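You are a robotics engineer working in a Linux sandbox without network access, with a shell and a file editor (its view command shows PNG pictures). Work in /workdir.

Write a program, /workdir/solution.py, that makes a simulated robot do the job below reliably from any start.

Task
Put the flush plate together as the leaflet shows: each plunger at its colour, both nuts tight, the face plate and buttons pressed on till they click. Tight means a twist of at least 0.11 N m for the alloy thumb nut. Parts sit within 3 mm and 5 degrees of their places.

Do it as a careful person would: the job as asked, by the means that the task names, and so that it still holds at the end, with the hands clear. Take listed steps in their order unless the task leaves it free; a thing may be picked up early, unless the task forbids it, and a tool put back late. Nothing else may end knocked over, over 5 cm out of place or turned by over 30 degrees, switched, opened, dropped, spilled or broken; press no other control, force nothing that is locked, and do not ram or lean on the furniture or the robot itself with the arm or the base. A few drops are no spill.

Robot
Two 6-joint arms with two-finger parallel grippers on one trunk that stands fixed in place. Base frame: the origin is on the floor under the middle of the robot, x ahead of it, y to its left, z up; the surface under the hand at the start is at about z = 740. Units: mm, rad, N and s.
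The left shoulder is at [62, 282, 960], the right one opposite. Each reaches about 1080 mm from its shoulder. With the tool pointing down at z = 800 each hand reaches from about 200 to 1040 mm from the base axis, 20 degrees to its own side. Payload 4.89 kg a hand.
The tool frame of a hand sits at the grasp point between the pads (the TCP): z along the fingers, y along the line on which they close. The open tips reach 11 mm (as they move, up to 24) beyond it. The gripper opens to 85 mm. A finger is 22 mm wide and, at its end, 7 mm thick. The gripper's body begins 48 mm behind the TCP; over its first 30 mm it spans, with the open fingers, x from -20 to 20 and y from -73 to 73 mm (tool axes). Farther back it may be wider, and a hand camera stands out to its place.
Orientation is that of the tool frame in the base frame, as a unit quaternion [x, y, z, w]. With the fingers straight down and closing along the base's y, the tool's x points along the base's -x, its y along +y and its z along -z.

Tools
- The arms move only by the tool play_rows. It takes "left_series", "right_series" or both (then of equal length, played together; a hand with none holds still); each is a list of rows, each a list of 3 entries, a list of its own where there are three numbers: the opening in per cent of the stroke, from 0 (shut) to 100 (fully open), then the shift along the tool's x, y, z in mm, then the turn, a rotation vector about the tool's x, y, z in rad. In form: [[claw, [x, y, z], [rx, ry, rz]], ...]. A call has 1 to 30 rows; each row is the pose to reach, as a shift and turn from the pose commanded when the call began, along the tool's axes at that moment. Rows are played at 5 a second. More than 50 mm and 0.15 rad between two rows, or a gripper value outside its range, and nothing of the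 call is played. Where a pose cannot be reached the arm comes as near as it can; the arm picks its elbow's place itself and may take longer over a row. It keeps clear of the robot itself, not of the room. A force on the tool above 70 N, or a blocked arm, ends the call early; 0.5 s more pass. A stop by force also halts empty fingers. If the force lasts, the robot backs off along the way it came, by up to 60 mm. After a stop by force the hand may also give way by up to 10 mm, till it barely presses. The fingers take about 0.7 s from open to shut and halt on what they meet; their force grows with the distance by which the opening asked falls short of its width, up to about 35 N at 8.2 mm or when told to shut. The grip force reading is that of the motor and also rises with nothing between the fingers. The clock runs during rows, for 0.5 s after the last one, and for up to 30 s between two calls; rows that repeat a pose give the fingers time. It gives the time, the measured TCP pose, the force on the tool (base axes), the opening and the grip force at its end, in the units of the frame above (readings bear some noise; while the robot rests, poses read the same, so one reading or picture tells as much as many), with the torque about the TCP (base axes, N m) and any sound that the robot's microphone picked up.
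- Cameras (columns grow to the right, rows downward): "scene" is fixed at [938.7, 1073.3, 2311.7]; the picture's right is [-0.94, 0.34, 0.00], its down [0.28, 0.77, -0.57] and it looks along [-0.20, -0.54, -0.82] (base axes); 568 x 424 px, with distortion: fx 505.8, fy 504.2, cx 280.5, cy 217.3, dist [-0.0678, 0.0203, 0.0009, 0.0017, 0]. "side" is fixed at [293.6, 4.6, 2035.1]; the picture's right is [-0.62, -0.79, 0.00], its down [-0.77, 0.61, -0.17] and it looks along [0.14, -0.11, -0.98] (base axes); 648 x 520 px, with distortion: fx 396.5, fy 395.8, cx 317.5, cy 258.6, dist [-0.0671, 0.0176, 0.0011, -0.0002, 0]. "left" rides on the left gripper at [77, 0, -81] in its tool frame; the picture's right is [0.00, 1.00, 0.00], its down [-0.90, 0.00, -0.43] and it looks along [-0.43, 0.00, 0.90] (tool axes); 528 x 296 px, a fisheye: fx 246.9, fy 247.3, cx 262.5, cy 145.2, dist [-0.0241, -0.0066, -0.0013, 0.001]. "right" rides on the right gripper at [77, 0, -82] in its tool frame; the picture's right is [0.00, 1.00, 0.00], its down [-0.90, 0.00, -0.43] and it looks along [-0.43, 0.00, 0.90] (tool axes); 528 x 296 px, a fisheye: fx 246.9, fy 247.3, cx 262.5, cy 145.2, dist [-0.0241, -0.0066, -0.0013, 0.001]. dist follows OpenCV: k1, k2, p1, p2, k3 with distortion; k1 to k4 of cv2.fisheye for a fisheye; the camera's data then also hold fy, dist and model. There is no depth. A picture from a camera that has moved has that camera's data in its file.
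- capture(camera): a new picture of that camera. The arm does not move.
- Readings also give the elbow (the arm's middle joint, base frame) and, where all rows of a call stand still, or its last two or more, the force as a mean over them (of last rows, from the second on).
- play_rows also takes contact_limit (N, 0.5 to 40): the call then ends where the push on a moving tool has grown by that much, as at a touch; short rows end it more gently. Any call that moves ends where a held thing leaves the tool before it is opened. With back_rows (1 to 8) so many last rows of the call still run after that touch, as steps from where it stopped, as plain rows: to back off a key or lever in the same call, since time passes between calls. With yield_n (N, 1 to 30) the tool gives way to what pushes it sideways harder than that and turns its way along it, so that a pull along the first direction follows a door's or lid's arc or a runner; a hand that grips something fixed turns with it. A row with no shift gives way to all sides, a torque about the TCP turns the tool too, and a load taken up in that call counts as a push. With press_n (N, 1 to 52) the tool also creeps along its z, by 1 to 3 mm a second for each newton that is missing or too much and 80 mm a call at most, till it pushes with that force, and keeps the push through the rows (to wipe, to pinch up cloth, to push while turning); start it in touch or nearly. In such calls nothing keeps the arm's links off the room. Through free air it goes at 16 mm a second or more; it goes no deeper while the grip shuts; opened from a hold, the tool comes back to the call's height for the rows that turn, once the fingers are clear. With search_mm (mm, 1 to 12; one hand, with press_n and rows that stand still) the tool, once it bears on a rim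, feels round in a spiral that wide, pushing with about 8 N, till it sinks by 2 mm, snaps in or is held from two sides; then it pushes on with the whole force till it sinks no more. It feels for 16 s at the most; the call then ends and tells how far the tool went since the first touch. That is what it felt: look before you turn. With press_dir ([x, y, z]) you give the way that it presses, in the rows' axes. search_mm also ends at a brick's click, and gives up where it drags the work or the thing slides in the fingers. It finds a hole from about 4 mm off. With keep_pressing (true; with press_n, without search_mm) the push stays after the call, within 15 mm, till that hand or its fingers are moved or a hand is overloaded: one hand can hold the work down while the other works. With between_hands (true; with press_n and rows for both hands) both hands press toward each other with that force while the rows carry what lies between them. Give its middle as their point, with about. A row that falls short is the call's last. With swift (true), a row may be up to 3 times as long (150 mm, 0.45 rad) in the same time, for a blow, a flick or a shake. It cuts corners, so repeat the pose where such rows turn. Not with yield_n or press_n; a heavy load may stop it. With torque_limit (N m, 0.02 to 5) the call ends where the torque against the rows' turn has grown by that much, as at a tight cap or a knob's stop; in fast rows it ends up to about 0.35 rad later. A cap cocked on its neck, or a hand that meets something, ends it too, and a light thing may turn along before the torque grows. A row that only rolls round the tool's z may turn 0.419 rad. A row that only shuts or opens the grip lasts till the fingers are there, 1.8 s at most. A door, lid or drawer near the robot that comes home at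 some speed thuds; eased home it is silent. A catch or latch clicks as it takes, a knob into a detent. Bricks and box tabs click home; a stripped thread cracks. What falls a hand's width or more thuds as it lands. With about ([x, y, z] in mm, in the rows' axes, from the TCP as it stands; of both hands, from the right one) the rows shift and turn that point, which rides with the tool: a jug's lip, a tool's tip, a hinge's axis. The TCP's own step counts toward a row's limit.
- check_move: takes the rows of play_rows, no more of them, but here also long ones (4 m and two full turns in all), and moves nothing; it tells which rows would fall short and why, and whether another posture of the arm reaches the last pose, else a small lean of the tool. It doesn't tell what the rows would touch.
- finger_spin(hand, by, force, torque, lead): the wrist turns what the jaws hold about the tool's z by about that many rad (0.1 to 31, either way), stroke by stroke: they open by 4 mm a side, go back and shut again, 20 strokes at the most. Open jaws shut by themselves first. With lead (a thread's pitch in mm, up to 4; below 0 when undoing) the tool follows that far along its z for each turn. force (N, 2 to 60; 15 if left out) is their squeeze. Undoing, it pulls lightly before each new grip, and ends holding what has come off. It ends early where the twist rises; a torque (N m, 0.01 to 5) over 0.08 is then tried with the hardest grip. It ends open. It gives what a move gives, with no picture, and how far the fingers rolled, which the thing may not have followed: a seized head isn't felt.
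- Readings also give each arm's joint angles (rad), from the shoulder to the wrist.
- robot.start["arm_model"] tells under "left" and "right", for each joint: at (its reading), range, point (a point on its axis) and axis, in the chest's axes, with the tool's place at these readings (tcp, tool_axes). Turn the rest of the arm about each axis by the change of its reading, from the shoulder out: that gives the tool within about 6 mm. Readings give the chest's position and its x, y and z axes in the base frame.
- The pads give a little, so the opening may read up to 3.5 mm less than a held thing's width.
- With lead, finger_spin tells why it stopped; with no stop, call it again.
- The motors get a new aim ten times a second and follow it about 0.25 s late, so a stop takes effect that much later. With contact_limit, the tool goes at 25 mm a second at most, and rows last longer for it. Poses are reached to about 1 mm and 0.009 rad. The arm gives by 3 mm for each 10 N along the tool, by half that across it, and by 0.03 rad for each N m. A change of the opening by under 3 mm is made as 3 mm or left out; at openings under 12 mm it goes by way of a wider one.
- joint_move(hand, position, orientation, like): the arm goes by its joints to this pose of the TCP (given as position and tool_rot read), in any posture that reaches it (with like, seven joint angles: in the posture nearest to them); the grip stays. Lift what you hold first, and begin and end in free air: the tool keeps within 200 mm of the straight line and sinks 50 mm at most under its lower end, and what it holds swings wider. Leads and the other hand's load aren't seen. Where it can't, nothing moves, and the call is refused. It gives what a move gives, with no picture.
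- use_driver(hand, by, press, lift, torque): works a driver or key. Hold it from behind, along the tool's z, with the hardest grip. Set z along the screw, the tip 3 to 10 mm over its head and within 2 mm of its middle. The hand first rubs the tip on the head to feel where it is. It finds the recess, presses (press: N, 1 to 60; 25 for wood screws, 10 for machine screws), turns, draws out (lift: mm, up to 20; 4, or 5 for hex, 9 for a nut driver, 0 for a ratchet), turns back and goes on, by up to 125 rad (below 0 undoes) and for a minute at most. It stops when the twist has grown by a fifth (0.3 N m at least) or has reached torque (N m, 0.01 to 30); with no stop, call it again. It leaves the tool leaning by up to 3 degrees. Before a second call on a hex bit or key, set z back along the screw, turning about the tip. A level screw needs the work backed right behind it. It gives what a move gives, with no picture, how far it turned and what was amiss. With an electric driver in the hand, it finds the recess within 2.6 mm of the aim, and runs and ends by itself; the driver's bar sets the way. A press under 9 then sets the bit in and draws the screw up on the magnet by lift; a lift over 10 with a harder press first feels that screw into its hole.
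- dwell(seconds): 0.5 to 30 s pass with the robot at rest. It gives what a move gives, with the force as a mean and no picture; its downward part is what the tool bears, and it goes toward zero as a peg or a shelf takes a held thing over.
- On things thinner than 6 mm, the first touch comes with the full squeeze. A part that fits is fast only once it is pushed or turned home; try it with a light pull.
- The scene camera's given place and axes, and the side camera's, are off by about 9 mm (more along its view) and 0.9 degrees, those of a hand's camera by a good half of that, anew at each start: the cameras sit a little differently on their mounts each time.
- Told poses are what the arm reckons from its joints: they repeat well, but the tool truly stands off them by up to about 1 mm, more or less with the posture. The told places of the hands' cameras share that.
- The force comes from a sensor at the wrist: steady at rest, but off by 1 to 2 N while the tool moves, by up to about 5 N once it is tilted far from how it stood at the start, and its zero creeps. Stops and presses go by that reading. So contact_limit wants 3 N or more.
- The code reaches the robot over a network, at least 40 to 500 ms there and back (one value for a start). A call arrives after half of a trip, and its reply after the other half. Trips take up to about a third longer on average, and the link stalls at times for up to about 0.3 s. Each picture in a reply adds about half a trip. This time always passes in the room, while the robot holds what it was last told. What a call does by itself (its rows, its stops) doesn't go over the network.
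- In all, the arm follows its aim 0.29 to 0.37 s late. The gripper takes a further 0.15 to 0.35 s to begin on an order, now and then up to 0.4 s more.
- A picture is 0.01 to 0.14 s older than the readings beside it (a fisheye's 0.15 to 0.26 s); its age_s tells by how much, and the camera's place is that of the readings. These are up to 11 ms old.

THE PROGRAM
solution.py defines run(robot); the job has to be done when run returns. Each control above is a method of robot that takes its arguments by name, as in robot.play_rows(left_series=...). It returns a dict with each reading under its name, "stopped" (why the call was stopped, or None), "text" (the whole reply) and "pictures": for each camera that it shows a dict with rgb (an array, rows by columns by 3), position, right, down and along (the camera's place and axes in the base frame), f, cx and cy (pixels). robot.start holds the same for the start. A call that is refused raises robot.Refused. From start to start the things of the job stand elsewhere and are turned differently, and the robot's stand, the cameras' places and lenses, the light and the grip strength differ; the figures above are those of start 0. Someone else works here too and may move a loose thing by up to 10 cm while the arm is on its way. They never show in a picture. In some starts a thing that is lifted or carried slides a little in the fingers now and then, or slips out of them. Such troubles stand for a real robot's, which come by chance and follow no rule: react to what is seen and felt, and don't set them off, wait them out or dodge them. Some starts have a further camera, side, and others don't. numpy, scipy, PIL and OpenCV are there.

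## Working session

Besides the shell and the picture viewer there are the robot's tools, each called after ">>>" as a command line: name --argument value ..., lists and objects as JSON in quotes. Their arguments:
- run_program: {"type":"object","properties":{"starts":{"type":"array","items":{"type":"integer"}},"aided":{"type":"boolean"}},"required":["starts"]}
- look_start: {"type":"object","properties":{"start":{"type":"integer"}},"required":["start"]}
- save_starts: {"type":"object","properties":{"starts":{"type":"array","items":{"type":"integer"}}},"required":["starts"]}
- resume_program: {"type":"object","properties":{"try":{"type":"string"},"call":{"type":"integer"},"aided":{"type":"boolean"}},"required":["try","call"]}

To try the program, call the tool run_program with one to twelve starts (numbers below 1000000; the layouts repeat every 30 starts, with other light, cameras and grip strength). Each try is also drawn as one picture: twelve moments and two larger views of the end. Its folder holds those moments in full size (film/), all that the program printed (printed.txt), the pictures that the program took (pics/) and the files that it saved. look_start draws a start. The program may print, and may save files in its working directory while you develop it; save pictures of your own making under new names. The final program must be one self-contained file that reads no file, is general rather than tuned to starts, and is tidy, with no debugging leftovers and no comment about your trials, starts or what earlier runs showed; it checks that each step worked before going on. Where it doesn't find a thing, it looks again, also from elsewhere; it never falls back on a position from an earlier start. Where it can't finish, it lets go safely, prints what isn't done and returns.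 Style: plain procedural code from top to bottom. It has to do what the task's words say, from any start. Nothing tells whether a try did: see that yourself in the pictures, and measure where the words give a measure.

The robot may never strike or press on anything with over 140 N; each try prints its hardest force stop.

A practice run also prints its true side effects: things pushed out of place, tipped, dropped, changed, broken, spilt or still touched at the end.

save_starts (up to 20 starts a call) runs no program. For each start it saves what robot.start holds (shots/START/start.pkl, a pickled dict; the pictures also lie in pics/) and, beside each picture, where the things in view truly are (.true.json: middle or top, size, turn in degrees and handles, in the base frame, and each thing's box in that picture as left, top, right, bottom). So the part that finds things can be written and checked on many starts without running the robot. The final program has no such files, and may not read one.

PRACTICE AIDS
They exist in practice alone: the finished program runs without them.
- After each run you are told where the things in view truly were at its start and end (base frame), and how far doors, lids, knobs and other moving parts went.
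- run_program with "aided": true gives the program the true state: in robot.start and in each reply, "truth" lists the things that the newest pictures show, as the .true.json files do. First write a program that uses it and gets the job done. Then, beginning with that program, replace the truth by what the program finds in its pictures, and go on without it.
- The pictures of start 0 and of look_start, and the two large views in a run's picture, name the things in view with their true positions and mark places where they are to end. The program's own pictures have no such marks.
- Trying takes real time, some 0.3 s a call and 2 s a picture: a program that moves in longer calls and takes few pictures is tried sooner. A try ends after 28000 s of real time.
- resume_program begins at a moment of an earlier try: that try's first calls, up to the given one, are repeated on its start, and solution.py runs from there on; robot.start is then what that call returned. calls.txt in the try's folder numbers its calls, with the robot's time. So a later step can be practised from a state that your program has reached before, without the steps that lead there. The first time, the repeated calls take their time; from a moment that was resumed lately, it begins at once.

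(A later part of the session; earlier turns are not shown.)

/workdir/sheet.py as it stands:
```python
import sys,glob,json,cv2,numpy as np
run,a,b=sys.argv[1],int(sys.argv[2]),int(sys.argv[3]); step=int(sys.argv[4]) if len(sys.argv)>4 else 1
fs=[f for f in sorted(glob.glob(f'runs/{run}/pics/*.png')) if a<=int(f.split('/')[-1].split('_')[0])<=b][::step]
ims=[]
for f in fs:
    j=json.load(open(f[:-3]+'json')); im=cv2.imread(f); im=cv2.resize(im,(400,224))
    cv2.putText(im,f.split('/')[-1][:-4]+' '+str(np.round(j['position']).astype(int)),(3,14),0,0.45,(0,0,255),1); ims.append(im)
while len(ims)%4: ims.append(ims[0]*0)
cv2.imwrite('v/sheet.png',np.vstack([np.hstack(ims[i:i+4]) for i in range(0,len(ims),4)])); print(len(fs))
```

View /workdir/v/sheet.png

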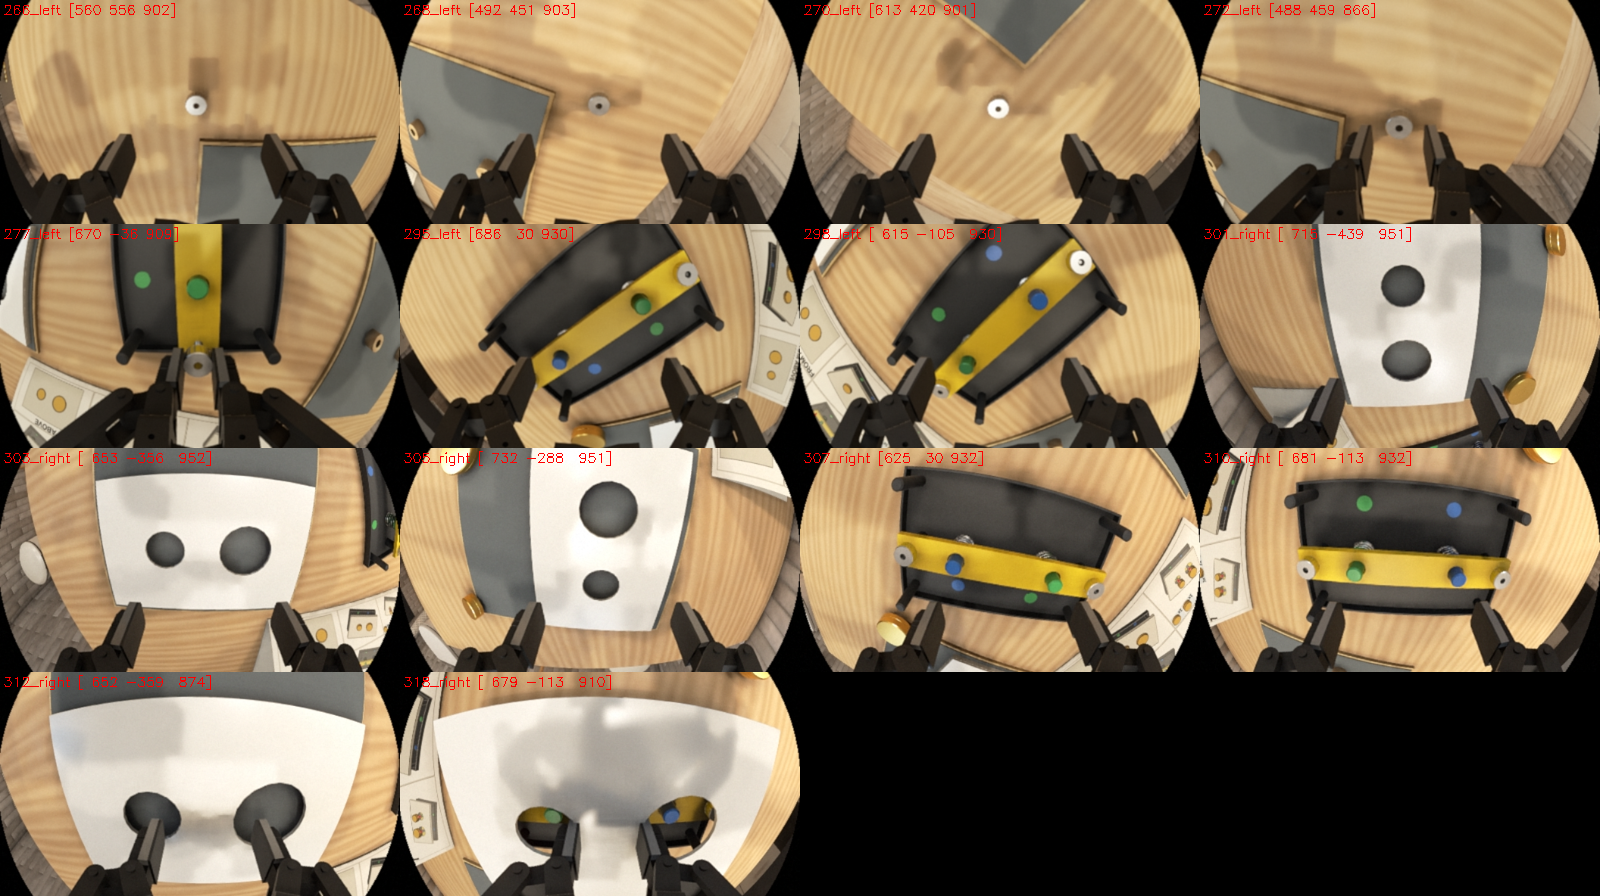

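```bash
cd /workdir && ls && ls runs | tail -30 && wc -l src/* && python3 sheet.py 025_start303 322 400
```

```text
build.py
collect.py
devhooks.py
devlib.py
dv.py
ed.py
ev.sh
explore1.py
explore2.py
explore3.py
explore4.py
explore5.py
explore6.py
explore7.py
explore8.py
geo.py
inject.py
lg.sh
lv.py
mkres.py
p1.py
p2.py
p3.py
pics
res.py
runs
sh.sh
sheet.py
shots
solution.py
src
st.py
start0
t1.py
t10.py
t11.py
t12.py
t13.py
t14.py
t15.py
t16.py
t17.py
t18.py
t19.py
t2.py
t20.py
t21.py
t22.py
t23.py
t24.py
t25.py
t26.py
t27.py
t28.py
t29.py
t3.py
t30.py
t31.py
t4.py
t5.py
t6.py
t7.py
t8.py
t9.py
truth.py
v
vw.py
xq.py
xr.py
xs.py
018_start239
019_start139
020_start139
021_start240
021_start247
021_start248
021_start249
021_start252
021_start253
021_start256
021_start259
021_start262
021_start263
021_start267
021_start268
022_start249
023_start249
024_start249
025_start300
025_start301
025_start302
025_start303
025_start304
025_start305
025_start306
025_start307
025_start308
025_start309
025_start310
025_start311
  249 src/a_base.py
  294 src/b_vision.py
  284 src/c_survey.py
  241 src/d_plan.py
  303 src/e_moves.py
  321 src/f_job.py
 1692 total
26
```

View /workdir/v/sheet.png

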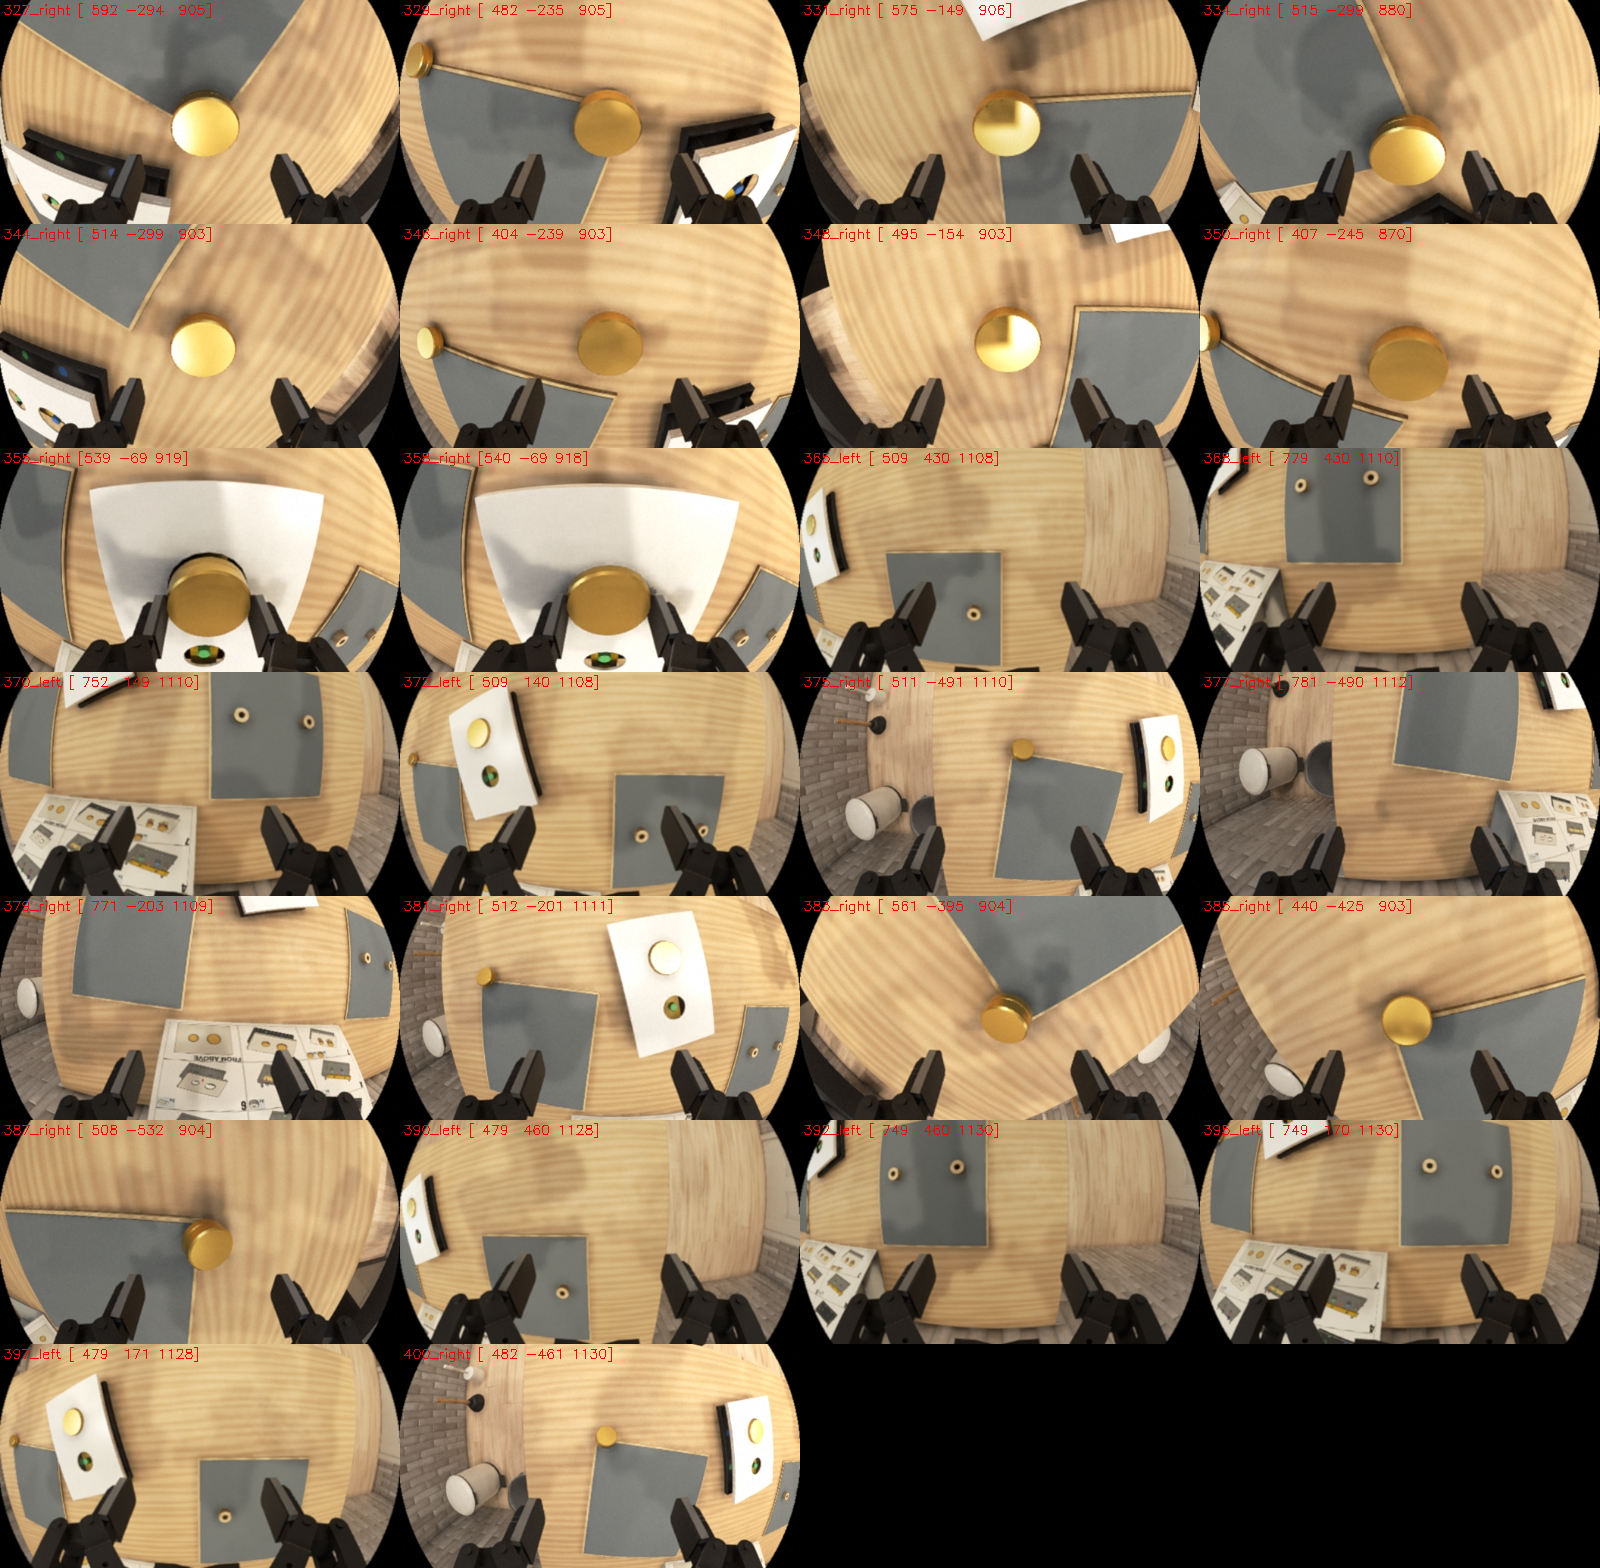

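```bash
cd /workdir && cat src/a_base.py src/b_vision.py
```

```text
"""Puts the flush plate together: springs, plungers, bar, nuts, face plate and buttons, in this order.

The hand cameras find the parts by fitting their outlines to the edges in the pictures. Each part is looked at
from near by, righted on the table if it doesn't stand, and lowered onto its seat by touch. Units: mm, rad, N.
"""
from itertools import product

import cv2
import numpy as np
from scipy import ndimage
from scipy.spatial.transform import Rotation

UP = np.array([0.0, 0.0, 1.0])
DOWN = np.diag([-1.0, 1.0, -1.0])
SIDE = {"left": 1, "right": -1}
STROKE = 85.0
CARRY = 125.0
state = {}


# ---------------------------------------------------------------- geometry

def turn(vector):
    return Rotation.from_rotvec(vector).as_matrix()


def turn_vector(matrix):
    return Rotation.from_matrix(matrix).as_rotvec()


def yawed(angle):
    return turn([0, 0, angle])


def length(vector):
    return float(np.linalg.norm(vector))


def unit(vector):
    return np.asarray(vector, float) / (length(vector) + 1e-12)


def wrapped(angle):
    return (angle + np.pi) % (2 * np.pi) - np.pi


def angle_between(a, b):
    return float(np.arctan2(length(np.cross(a, b)), np.dot(a, b)))


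def swing(a, b):
    """The least turn that brings direction a to direction b."""
    axis = np.cross(a, b)
    return turn(unit(axis if length(axis) > 1e-9 else [1, 0, 0]) * angle_between(a, b))


def compose(a, b):
    """A pose is a pair: position and rotation matrix."""
    return a[0] + a[1] @ b[0], a[1] @ b[1]


def inverse(a):
    return -a[1].T @ a[0], a[1].T


def placed(pose, points):
    return np.asarray(points, float) @ pose[1].T + pose[0]


def raised(pose, height):
    return pose[0] + height * UP, pose[1]


def at_height(pose, z):
    return raised(pose, z - pose[0][2])


# ---------------------------------------------------------------- arms

def note(reply):
    state["reading"] = reply
    state["clicked"] |= any(line.startswith("heard") and ("snap" in line or "click" in line)
                            for line in reply["text"].splitlines())
    return reply


def measured(hand):
    reading = state["reading"]
    return (np.array(reading[hand + "_position"], float),
            Rotation.from_quat(reading[hand + "_tool_rot"]).as_matrix())


def width(hand):
    return state["reading"][hand + "_width"]


def tip_depth(opening):
    """How far the finger tips reach beyond the TCP at this opening."""
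    return float(np.interp(opening, [0, 17, 34, 46, 59, 72, 85], [23.8, 24.2, 23.0, 21.3, 18.9, 15.4, 10.7]))


def posture(hand, pose):
    """The arm's bearing, its stretch, the roll of its last joint and its wrist centres."""
    position, rotation = pose
    shoulder = state["shoulder"][hand]
    wrist = position - 242 * rotation[:, 2]
    out = wrist - shoulder
    bearing = np.arctan2(out[1], out[0]) + SIDE[hand] * np.arcsin(133.3 / max(134.0, length(out[:2])))
    across = np.array([-np.sin(bearing), np.cos(bearing), 0])
    link = unit(np.cross(rotation[:, 2], across))
    middle = wrist - 100 * link
    inner = middle + SIDE[hand] * 133.3 * across
    roll = np.arctan2(np.cross(link, rotation[:, 0]) @ rotation[:, 2], -link @ rotation[:, 0])
    return {"bearing": bearing, "stretch": length(inner - shoulder), "roll": roll,
            "wrists": np.array([wrist, middle, inner]), "sideways": abs(rotation[:, 2] @ across)}


def reachable(hand, pose, spare=6.0):
    arm = posture(hand, pose)
    return 190 < arm["stretch"] < 816 - spare and abs(arm["roll"]) < 2.98 and arm["sideways"] < 0.9


def upright_tool(hand, position, roll=0.0):
    """The fingers straight down, rolled by so much from the middle of the last joint's range."""
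    position = np.array(position, float)
    return position, yawed(posture(hand, (position, DOWN))["bearing"] + roll) @ DOWN


def lean_and_yaw(hand, pose):
    """A tool's lean and its yaw, the latter counted the way that the last joint can turn."""
    lean = swing(-UP, pose[1][:, 2])
    level = lean.T @ pose[1] @ DOWN
    arm = posture(hand, pose)
    near = arm["bearing"] + arm["roll"]
    return turn_vector(lean), near + wrapped(np.arctan2(level[1, 0], level[0, 0]) - near)


def poses_between(hand, a, b, step):
    lean_a, yaw_a = lean_and_yaw(hand, a)
    lean_b, yaw_b = lean_and_yaw(hand, b)
    shift, lean, yaw = length(b[0] - a[0]), length(lean_b - lean_a), abs(yaw_b - yaw_a)
    only_roll = shift < 1e-6 and lean < 1e-6
    count = max(1, int(np.ceil(yaw / 0.41 if only_roll else max(shift / step, (lean + yaw) / 0.145))))
    return [(a[0] + s * (b[0] - a[0]),
             turn(lean_a + s * (lean_b - lean_a)) @ yawed(yaw_a + s * (yaw_b - yaw_a)) @ DOWN)
            for s in np.arange(1, count + 1) / count]


def play(hand, poses, **options):
    """Plays poses as rows, in as many calls as they need."""
    while True:
        poses, rows = poses_between(hand, measured(hand), poses[0], 48.1) + poses[1:], []
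        for pose in poses[:30]:
            shift, rotation = compose(inverse(measured(hand)), pose)
            if rows and length(turn_vector(rotation)) > 2.7:
                break
            rows.append([100 * state["opening"][hand] / STROKE, shift.tolist(), turn_vector(rotation).tolist()])
        reply = note(state["robot"].play_rows(**{hand + "_series": rows}, **options))
        if reply["stopped"] or len(rows) == len(poses) or not is_at(hand, poses[len(rows) - 1], 3.0):
            return reply
        poses = poses[len(rows):]


def is_at(hand, pose, leeway=1.0):
    shift, rotation = compose(inverse(measured(hand)), pose)
    return length(shift) < 5 * leeway and length(turn_vector(rotation)) < 0.04 * leeway


def move(hand, *goals, step=48.0, rest=0, **options):
    poses, last = [], measured(hand)
    for goal in goals:
        poses += poses_between(hand, last, goal, step)
        last = goal
    return play(hand, poses + [last] * rest, **options)


def grip(hand, opening):
    opening = float(np.clip(opening, 0, STROKE))
    if opening != state["opening"][hand]:
        state["opening"][hand] = opening
        play(hand, [measured(hand)])


def within_reach(hand, pose):
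    """The pose, drawn toward the shoulder as far as needed."""
    toward = unit((state["shoulder"][hand] - pose[0]) * [1, 1, 0])
    for shift in range(0, 400, 2):
        if posture(hand, (pose[0] + shift * toward, pose[1]))["stretch"] < 810:
            break
    return pose[0] + shift * toward, pose[1]


def travel(hand, goal, height=CARRY, by_way_of=None):
    """Goes up to a height above the table, across and down to the goal, and tells whether it got there."""
    here = measured(hand)
    top, over = (within_reach(hand, at_height(pose, max(pose[0][2], state["table"] + height)))
                 for pose in (here, goal))
    goals = [top] if top[0][2] > here[0][2] + 2 else []
    if by_way_of is not None:
        goals.append((np.array([*by_way_of, top[0][2]]), top[1]))
    last = goals[-1] if goals else here
    lean, yaw = lean_and_yaw(hand, last)
    missing = lean_and_yaw(hand, over)[1] - yaw
    extra = np.sign(missing) * max(0.0, abs(missing) - 0.145 * length(over[0] - last[0]) / 48)
    if abs(extra) > 0.3 and by_way_of is None:
        goals.append((last[0], turn(lean) @ yawed(yaw + extra) @ DOWN))
    if over[0][2] > goal[0][2] + 2:
        goals.append(over)
    return not move(hand, *goals, goal, rest=1)["stopped"] and is_at(hand, goal, 2.0)


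def park(hand):
    goal = upright_tool(hand, state["shoulder"][hand] + [400, SIDE[hand] * 90, 30], -SIDE[hand])
    if not is_at(hand, goal, 4.0):
        travel(hand, goal, 150)


def begin(robot):
    start = robot.start
    state.clear()
    state.update(robot=robot, reading=start, table=740.0, opening={}, shoulder={}, mount={}, held=None,
                 things=[], mounted=[], lost={}, frame=None, leaflet=None, surveys=0, stale=False, clicked=False)
    for hand in SIDE:
        base = np.array(start["arm_model"][hand]["point"][0])
        state["shoulder"][hand] = np.array(start["chest position"]) + base @ np.array(start["chest axes"])
        state["opening"][hand] = STROKE
        picture = start["pictures"][hand]
        state["mount"][hand] = (camera_axes(picture).T @ (picture["position"] - measured(hand)[0]), np.eye(3))


# ---------------------------------------------------------------- cameras

def camera_axes(picture):
    return turn(turn_vector(np.array([picture["right"], picture["down"], picture["along"]]).T))


def look(hand):
    picture = state["robot"].capture(camera=hand)["pictures"][hand]
    return prepared({"hand": hand, "image": picture["rgb"].astype(np.float32), "told": camera_axes(picture),
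                     "tool": measured(hand), "opening": width(hand), "dist": np.array(picture["dist"]),
                     "focal": np.array([picture["f"], picture["fy"]]),
                     "middle": np.array([picture["cx"], picture["cy"]])})


def aiming(hand, target, distance, roll=0.0, lean=0.0):
    """A tool pose with the target in the middle of the picture; a lean over 0 looks more from the side."""
    rotation = upright_tool(hand, target, roll)[1] @ turn([0, -lean, 0])
    camera = np.array(target, float) - distance * rotation @ [-0.43, 0, 0.90]
    return within_reach(hand, (camera - rotation @ [77, 0, -81], rotation))


def eye(view, mount=None):
    offset, twist = mount or state["mount"][view["hand"]]
    return view["tool"][0] + view["told"] @ offset, view["told"] @ twist


def pixels(view, points, mount=None):
    position, axes = eye(view, mount)
    local = (points - position) @ axes
    radius = np.hypot(local[..., 0], local[..., 1]) + 1e-9
    angle = np.minimum(np.arctan2(radius, local[..., 2]), 1.6)
    bent = angle * np.polyval([*view["dist"][::-1], 1.0], angle * angle)
    return view["middle"] + view["focal"] * local[..., :2] * (bent / radius)[..., None]


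def sampled(image, places):
    places = places.astype(np.float32)
    return cv2.remap(image, places[..., 0], places[..., 1], cv2.INTER_LINEAR)


def block(x, y, z, spacing):
    return np.array(np.meshgrid(*[np.linspace(a, b, 2 + int(abs(b - a) / spacing)) for a, b in (x, y, z)])
                    ).reshape(3, -1).T


def finger_pieces(opening):
    """Pads and links of both fingers as convex clouds of points in the tool frame."""
    inner, tip = opening / 2, tip_depth(opening)
    sections = [(11, (inner, tip), (inner + 7.5, tip), (inner, tip - 38), (inner + 8, tip - 38), 2.5),
                (7.5, (inner + 6, tip - 5), (inner + 13.5, tip - 6), (inner + 6, tip - 40), (inner + 14, tip - 40), 5),
                (20, (inner + 1, tip - 38), (inner + 28, tip - 43), (6, -78), (72, -70), 7)]
    found = []
    for half, a, b, c, d, spacing in sections:
        x, s, t = block((-half, half), (0, 22), (0, 38), spacing).T / np.array([[1], [22], [38]])
        y, z = np.array([a, b, c, d]).T @ [(1 - s) * (1 - t), s * (1 - t), (1 - s) * t, s * t]
        found += [np.c_[x, y, z], np.c_[x, -y, z]]
    return found


def without(view, solids, margin=2):
    """The view with the convex clouds of points blanked out."""
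    hidden = np.zeros(view["clear"].shape, np.uint8)
    for cloud in solids:
        cv2.fillConvexPoly(hidden, cv2.convexHull(np.round(pixels(view, cloud)).astype(np.int32)), 1)
    hidden = cv2.dilate(hidden, np.ones((2 * margin + 1,) * 2, np.uint8))
    return {**view, "clear": view["clear"] * (1 - hidden)}


def past_fingers(view, margin=2):
    return without(view, [placed(view["tool"], piece) for piece in finger_pieces(view["opening"])], margin)


def prepared(view):
    """Adds to a view which pixels lie within the lens's circle, and the colour of the wood in it."""
    image = view["image"]
    lines, columns = np.indices(image.shape[:2])
    lit = cv2.blur(image.max(axis=2), (3, 3)) > 9
    lit |= np.hypot(columns - view["middle"][0], lines - view["middle"][1]) < view["focal"][0]
    clear = cv2.erode(lit.astype(np.uint8), np.ones((7, 7), np.uint8), borderValue=0)
    warmth = (image[..., 0] - image[..., 2]) / (image[..., 0] + image[..., 2] + 20)
    wood = np.median(image[warmth >= min(0.11, np.percentile(warmth, 90))], axis=0)
    return {**view, "clear": clear, "wood": np.maximum(wood, 20)}


# ---------------------------------------------------------------- shapes
# A shape is given about its middle. Cylinders: x, y, radius, bottom, top. Boxes: half length, half width,
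# bottom, top. Circles (holes and dots): x, y, radius, z, and whether they face up or down.

POSTS = [(x, y, 5.9, 4.0, 54.5) for x in (-100, 100) for y in (-62, 62)]
STUDS = [(x, 0, radius, 4.0, top) for x in (-92, 92) for radius, top in ((8.0, 35.0), (2.5, 53.5))]
SLEEVES = [(x, 0, 9.7, 4.0, 22.0) for x in (-45, 45)]
DOTS = {"blue": (-45, -52, 8.0, 5.0, 1), "green": (45, -52, 8.0, 5.0, 1)}
PLUNGER = {"cylinders": [(0, 0, 6.0, -23.0, -1.6), (0, 0, 15.0, -1.6, 1.0), (0, 0, 6.9, 1.0, 22.5)]}
SHAPES = {
    "spring": {"cylinders": [(0, 0, 12.75, -12.0, 12.0)],
               "circles": [(0, 0, 11.0, 12.6, 1), (0, 0, 11.0, -12.6, -1)]},
    "blue plunger": PLUNGER,
    "green plunger": PLUNGER,
    "nut": {"cylinders": [(0, 0, 9.8, -5.5, 5.5)], "circles": [(0, 0, 2.6, 5.5, 1), (0, 0, 3.8, -5.5, -1)]},
    "large button": {"cylinders": [(0, 0, 28.7, -9.5, 9.1)]},
    "small button": {"cylinders": [(0, 0, 20.7, -9.5, 9.1)]},
    "holder": {"cylinders": [(0, 0, 14.0, -10.0, 10.0)], "circles": [(0, 0, 6.7, 10.0, 1)]},
    "bar": {"boxes": [(104.0, 16.0, -3.7, 3.8)],
            "circles": [(x, 0, r, 3.8, 1) for x, r in ((-92, 2.9), (-45, 7.6), (45, 7.6), (92, 2.9))]},
    "plate": {"boxes": [(122.0, 82.5, 1.5, 6.0)], "circles": [(-45, 0, 29.5, 6.0, 1), (45, 0, 21.5, 6.0, 1)]},
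    "board": {"boxes": [(132.0, 147.0, 8.9, 9.0)]},
    "frame": {"boxes": [(116.0, 76.9, 0.0, 16.0)], "cylinders": POSTS + SLEEVES,
              "circles": [*DOTS.values(), (-45, 0, 6.5, 22.0, 1), (45, 0, 6.5, 22.0, 1)]},
}


def ring(x, y, radius, z):
    count = int(np.clip(3.5 * radius, 16, 56))
    angle = (np.arange(count) + 0.5) * 2 * np.pi / count
    out = np.c_[np.cos(angle), np.sin(angle), np.zeros(count)]
    return radius * out + [x, y, z], out[:, [1, 0, 2]] * [-1, 1, 0], out


def stroke(a, b, spacing):
    count = max(1, int(length(b - a) / spacing))
    return a + np.outer((np.arange(count) + 0.5) / count, b - a), np.tile(unit(b - a), (count, 1))


def outline(shape, viewpoint):
    """Points and directions of the edges that are seen from a viewpoint, all in the shape's frame."""
    edges = []
    for x, y, radius, bottom, top in shape.get("cylinders", []):
        for z, facing in ((top, 1), (bottom, -1)):
            points, along, out = ring(x, y, radius, z)
            seen = (np.sum((viewpoint - points) * out, axis=1) > 0) | (facing * (viewpoint[2] - z) > 0)
            edges.append((points[seen], along[seen]))
        away = viewpoint[:2] - [x, y]
        if length(away) > 1.5 * radius:
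            for angle in np.arctan2(away[1], away[0]) + np.arccos(radius / length(away)) * np.array([-1, 1]):
                foot = np.array([x + radius * np.cos(angle), y + radius * np.sin(angle), bottom])
                edges.append(stroke(foot, foot + (top - bottom) * UP, 2.5))
    for x, y, radius, z, facing in shape.get("circles", []):
        if facing * unit(viewpoint - [x, y, z])[2] > 0.25:
            edges.append(ring(x, y, radius, z)[:2])
    for half_x, half_y, bottom, top in shape.get("boxes", []):
        corners = np.array([[1, -1, 0], [1, 1, 0], [-1, 1, 0], [-1, -1, 0]]) * [half_x, half_y, 0]
        for a, b in zip(corners, np.roll(corners, -1, axis=0)):
            edges.append(stroke(a + top * UP, b + top * UP, 5.0))
            if unit(viewpoint - a) @ unit(a + b) > 0 and top - bottom > 1:
                edges.append(stroke(a + bottom * UP, b + bottom * UP, 5.0))
    points, along = (np.concatenate(part) for part in zip(*edges))
    sight = viewpoint - points
    seen = np.ones(len(points), bool)
    for x, y, radius, bottom, top in shape.get("cylinders", []):
        ends = np.sort((np.array([[bottom + 0.2], [top - 0.2]]) - points[:, 2]) / (sight[:, 2] + 1e-9), axis=0)
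        offset = points[:, :2] - [x, y]
        nearest = -np.sum(offset * sight[:, :2], axis=1) / (np.sum(sight[:, :2] ** 2, axis=1) + 1e-9)
        nearest = np.clip(nearest, np.maximum(ends[0], 0), np.maximum(ends[1], 0))
        seen &= (ends[1] < 0) | (np.linalg.norm(offset + nearest[:, None] * sight[:, :2], axis=1) > radius - 0.3)
    return points[seen], along[seen]


def drums(cylinders):
    return [np.concatenate([ring(x, y, radius, z)[0] for z in ends]) for x, y, radius, *ends in cylinders]


def hoops(circles, bottom):
    """The walls of holes, in short pieces."""
    rims = [np.stack([ring(x, y, radius, z)[0] for z in (bottom, top)], axis=1) for x, y, radius, top, _ in circles]
    return [np.roll(rim, -k, axis=0)[:5].reshape(-1, 3) for rim in rims for k in range(0, len(rim), 4)]


def walls(half_x, half_y, *ends):
    return [wall for side in (-1, 1) for wall in (
        block((-half_x, half_x), (side * (half_y - 3), side * half_y), ends, 20),
        block((side * (half_x - 3), side * half_x), (-half_y, half_y), ends, 20))]


def pieces(kind):
    """The room that a thing takes up, as convex clouds of points in its own frame."""
    if kind == "frame":
        return [block((-116, 116), (-77, 77), (0, 4), 20)] + walls(116, 77, 0, 16) + drums(POSTS + STUDS + SLEEVES)
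    boxes = {"bar": (104, 16, -4, 4), "plate": (122, 82.5, -6, 6), "board": (135, 150, 0, 9)}
    if kind in boxes:
        half_x, half_y, *ends = boxes[kind]
        return [block((-half_x, half_x), (-half_y, half_y), ends, 10)]
    return drums(SHAPES[kind]["cylinders"])


def clouds(kind, pose):
    return [placed(pose, piece) for piece in pieces(kind)]


# ---------------------------------------------------------------- fitting shapes to pictures

def drawn(view, shape, pose):
    """A shape's edge points in its own frame and in the picture, with their normals there."""
    points, along = outline(shape, placed(inverse(pose), eye(view)[0]))
    places = pixels(view, placed(pose, points))
    along = pixels(view, placed(pose, points + 0.1 * along)) - places
    along /= np.linalg.norm(along, axis=1, keepdims=True) + 1e-12
    return points, places, along[:, ::-1] * [1, -1]


def edges_near(view, shape, pose, reach):
    """Looks for an edge within reach (pixels) across each point of the outline."""
    points, places, normals = drawn(view, shape, pose)
    seen = sampled(view["clear"], places[None])[0] > 0
    points, places, normals = points[seen], places[seen], normals[seen]
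    if not seen.any():
        return points, places, normals, np.zeros(0), np.zeros(0)
    steps = np.arange(-reach - 1.25, reach + 1.3, 0.25)
    lines = places[:, None] + steps[:, None] * normals[:, None]
    along = normals[:, None, ::-1] * [1, -1]
    profile = sum(sampled(view["image"], lines + k * along) for k in (-0.8, 0, 0.8)) / 3
    slope = np.linalg.norm(profile[:, 6:] - profile[:, :-6], axis=2)
    steps = steps[5:-5]
    before, here, after = slope[:, :-4], slope[:, 2:-2], slope[:, 4:]
    crests = here * ((here >= slope[:, 1:-3]) & (here >= slope[:, 3:-1]))
    best = np.arange(len(points)), np.argmax(crests * (1 - 0.5 * (steps / reach) ** 2), axis=1)
    bend = np.minimum(before[best] - 2 * here[best] + after[best], -1e-3)
    offset = steps[best[1]] + np.clip(0.25 * (before[best] - after[best]) / bend, -0.25, 0.25)
    contrast = crests[best] / (np.linalg.norm(profile, axis=2).mean(axis=1) + 100)
    return points, places + offset[:, None] * normals, normals, contrast ** 2 / (contrast ** 2 + 0.06 ** 2), offset


def support(views, shape, pose):
    """The share of the visible outline that lies on edges."""
    found = [edges_near(view, shape, pose, 2.0)[3:] for view in views]
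    strength, offset = (np.concatenate(part) for part in zip(*found))
    return float(np.sum(strength * np.exp(-offset ** 2 / 1.5)) / (len(offset) + 5))


def fit(views, shape, pose, slack, reaches=(3.0, 2.0, 1.5, 1.5), with_camera=False):
    """Moves a shape onto the edges in the views, within a slack of shift and turn along its own axes.

    If with_camera is set, the place of the camera on its hand is adjusted together with it."""
    hand = views[0]["hand"]
    mount = state["mount"][hand]
    scale = np.array([*slack, *([8.0] * 3 + [0.02] * 3 if with_camera else [0.0] * 6)])
    free = np.flatnonzero(scale)
    change = np.zeros(12)

    def changed(values):
        d = values * scale
        camera = (mount[0] + d[6:9], mount[1] @ turn(d[9:])) if with_camera else None
        return compose(pose, (d[:3], turn(d[3:6]))), camera

    def misses(values):
        there, camera = changed(values)
        return np.concatenate([np.sum((pixels(view, placed(there, points), camera) - places) * normals, axis=1)
                               for view, (points, places, normals, _, _) in zip(views, found)])

    for reach in reaches:
        found = [edges_near(view, shape, changed(change)[0], reach) for view in views]
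        strength = np.concatenate([edges[3] for edges in found])
        miss = misses(change)
        slopes = np.array([misses(change + 1e-3 * np.eye(12)[k]) - miss for k in free]).T / 1e-3
        step = np.zeros(len(free))
        for _ in range(5):
            weights = strength / (1 + ((miss + slopes @ step) / (0.35 * reach)) ** 2)
            step = -np.linalg.solve(slopes.T * weights @ slopes + np.eye(len(free)),
                                    slopes.T @ (weights * miss) + change[free])
        change[free] += step
        state["mount"][hand] = changed(change)[1] or mount
    return changed(change)[0]


def with_edges(view, blur):
    """Adds to a view, for eight directions, how surely an edge runs across that direction at each pixel."""
    image = cv2.GaussianBlur(view["image"], (0, 0), 0.6)
    level = np.linalg.norm(image, axis=2) + 100
    dx, dy = (cv2.Sobel(image, cv2.CV_32F, *order, scale=1 / 8) for order in ((1, 0), (0, 1)))
    slopes = [np.linalg.norm(np.cos(a) * dx + np.sin(a) * dy, axis=2) / level for a in np.arange(8) * np.pi / 8]
    maps = []
    for k in range(8):
        excess = np.maximum(slopes[k] - 1.3 * slopes[k - 4], 0) ** 2
        sure = np.where(view["clear"] > 0, excess / (excess + 0.03 ** 2), 0.15).astype(np.float32)
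        maps.append(cv2.GaussianBlur(sure, (0, 0), blur))
    return {**view, "edges": np.array(maps)}


def directions(spacing, most_tilt):
    """Straight up and rings of tilted directions about it."""
    found = []
    for lean in np.arange(0, most_tilt + 1e-6, spacing):
        count = max(1, int(round(2 * np.pi * np.sin(lean) / spacing)))
        found += [yawed(2 * np.pi * k / count) @ [np.sin(lean), 0, np.cos(lean)] for k in range(count)]
    return found


def best_shift(views, shape, pose, shifts):
    """The shift of the pose that lays its outline best on edges, and how well."""
    total = np.zeros(len(shifts))
    for view in views:
        sure = view["edges"]
        _, places, normals = drawn(view, shape, pose)
        every = 1 + len(places) // 70
        places, normals = places[::every], normals[::every]
        moved = pixels(view, pose[0] + shifts) - pixels(view, pose[0])
        column, line = (np.clip(places[:, k] + moved[:, k, None] + 0.5, 0, sure.shape[2 - k] - 1).astype(int)
                        for k in range(2))
        heading = np.round(np.arctan2(normals[:, 1], normals[:, 0]) * 8 / np.pi).astype(int) % 8
        total += sure[heading, line, column].mean(axis=1)
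    return total.max() / len(views), (pose[0] + shifts[total.argmax()], pose[1])


def standing_height(kind, rotation):
    """How high a thing's middle is above what it rests on."""
    return -float(np.min(np.concatenate(pieces(kind)) @ rotation[2]))


def tilt(pose):
    return angle_between(pose[1][:, 2], UP)


def levelled(pose):
    return pose[0], swing(pose[1][:, 2], UP) @ pose[1]
```

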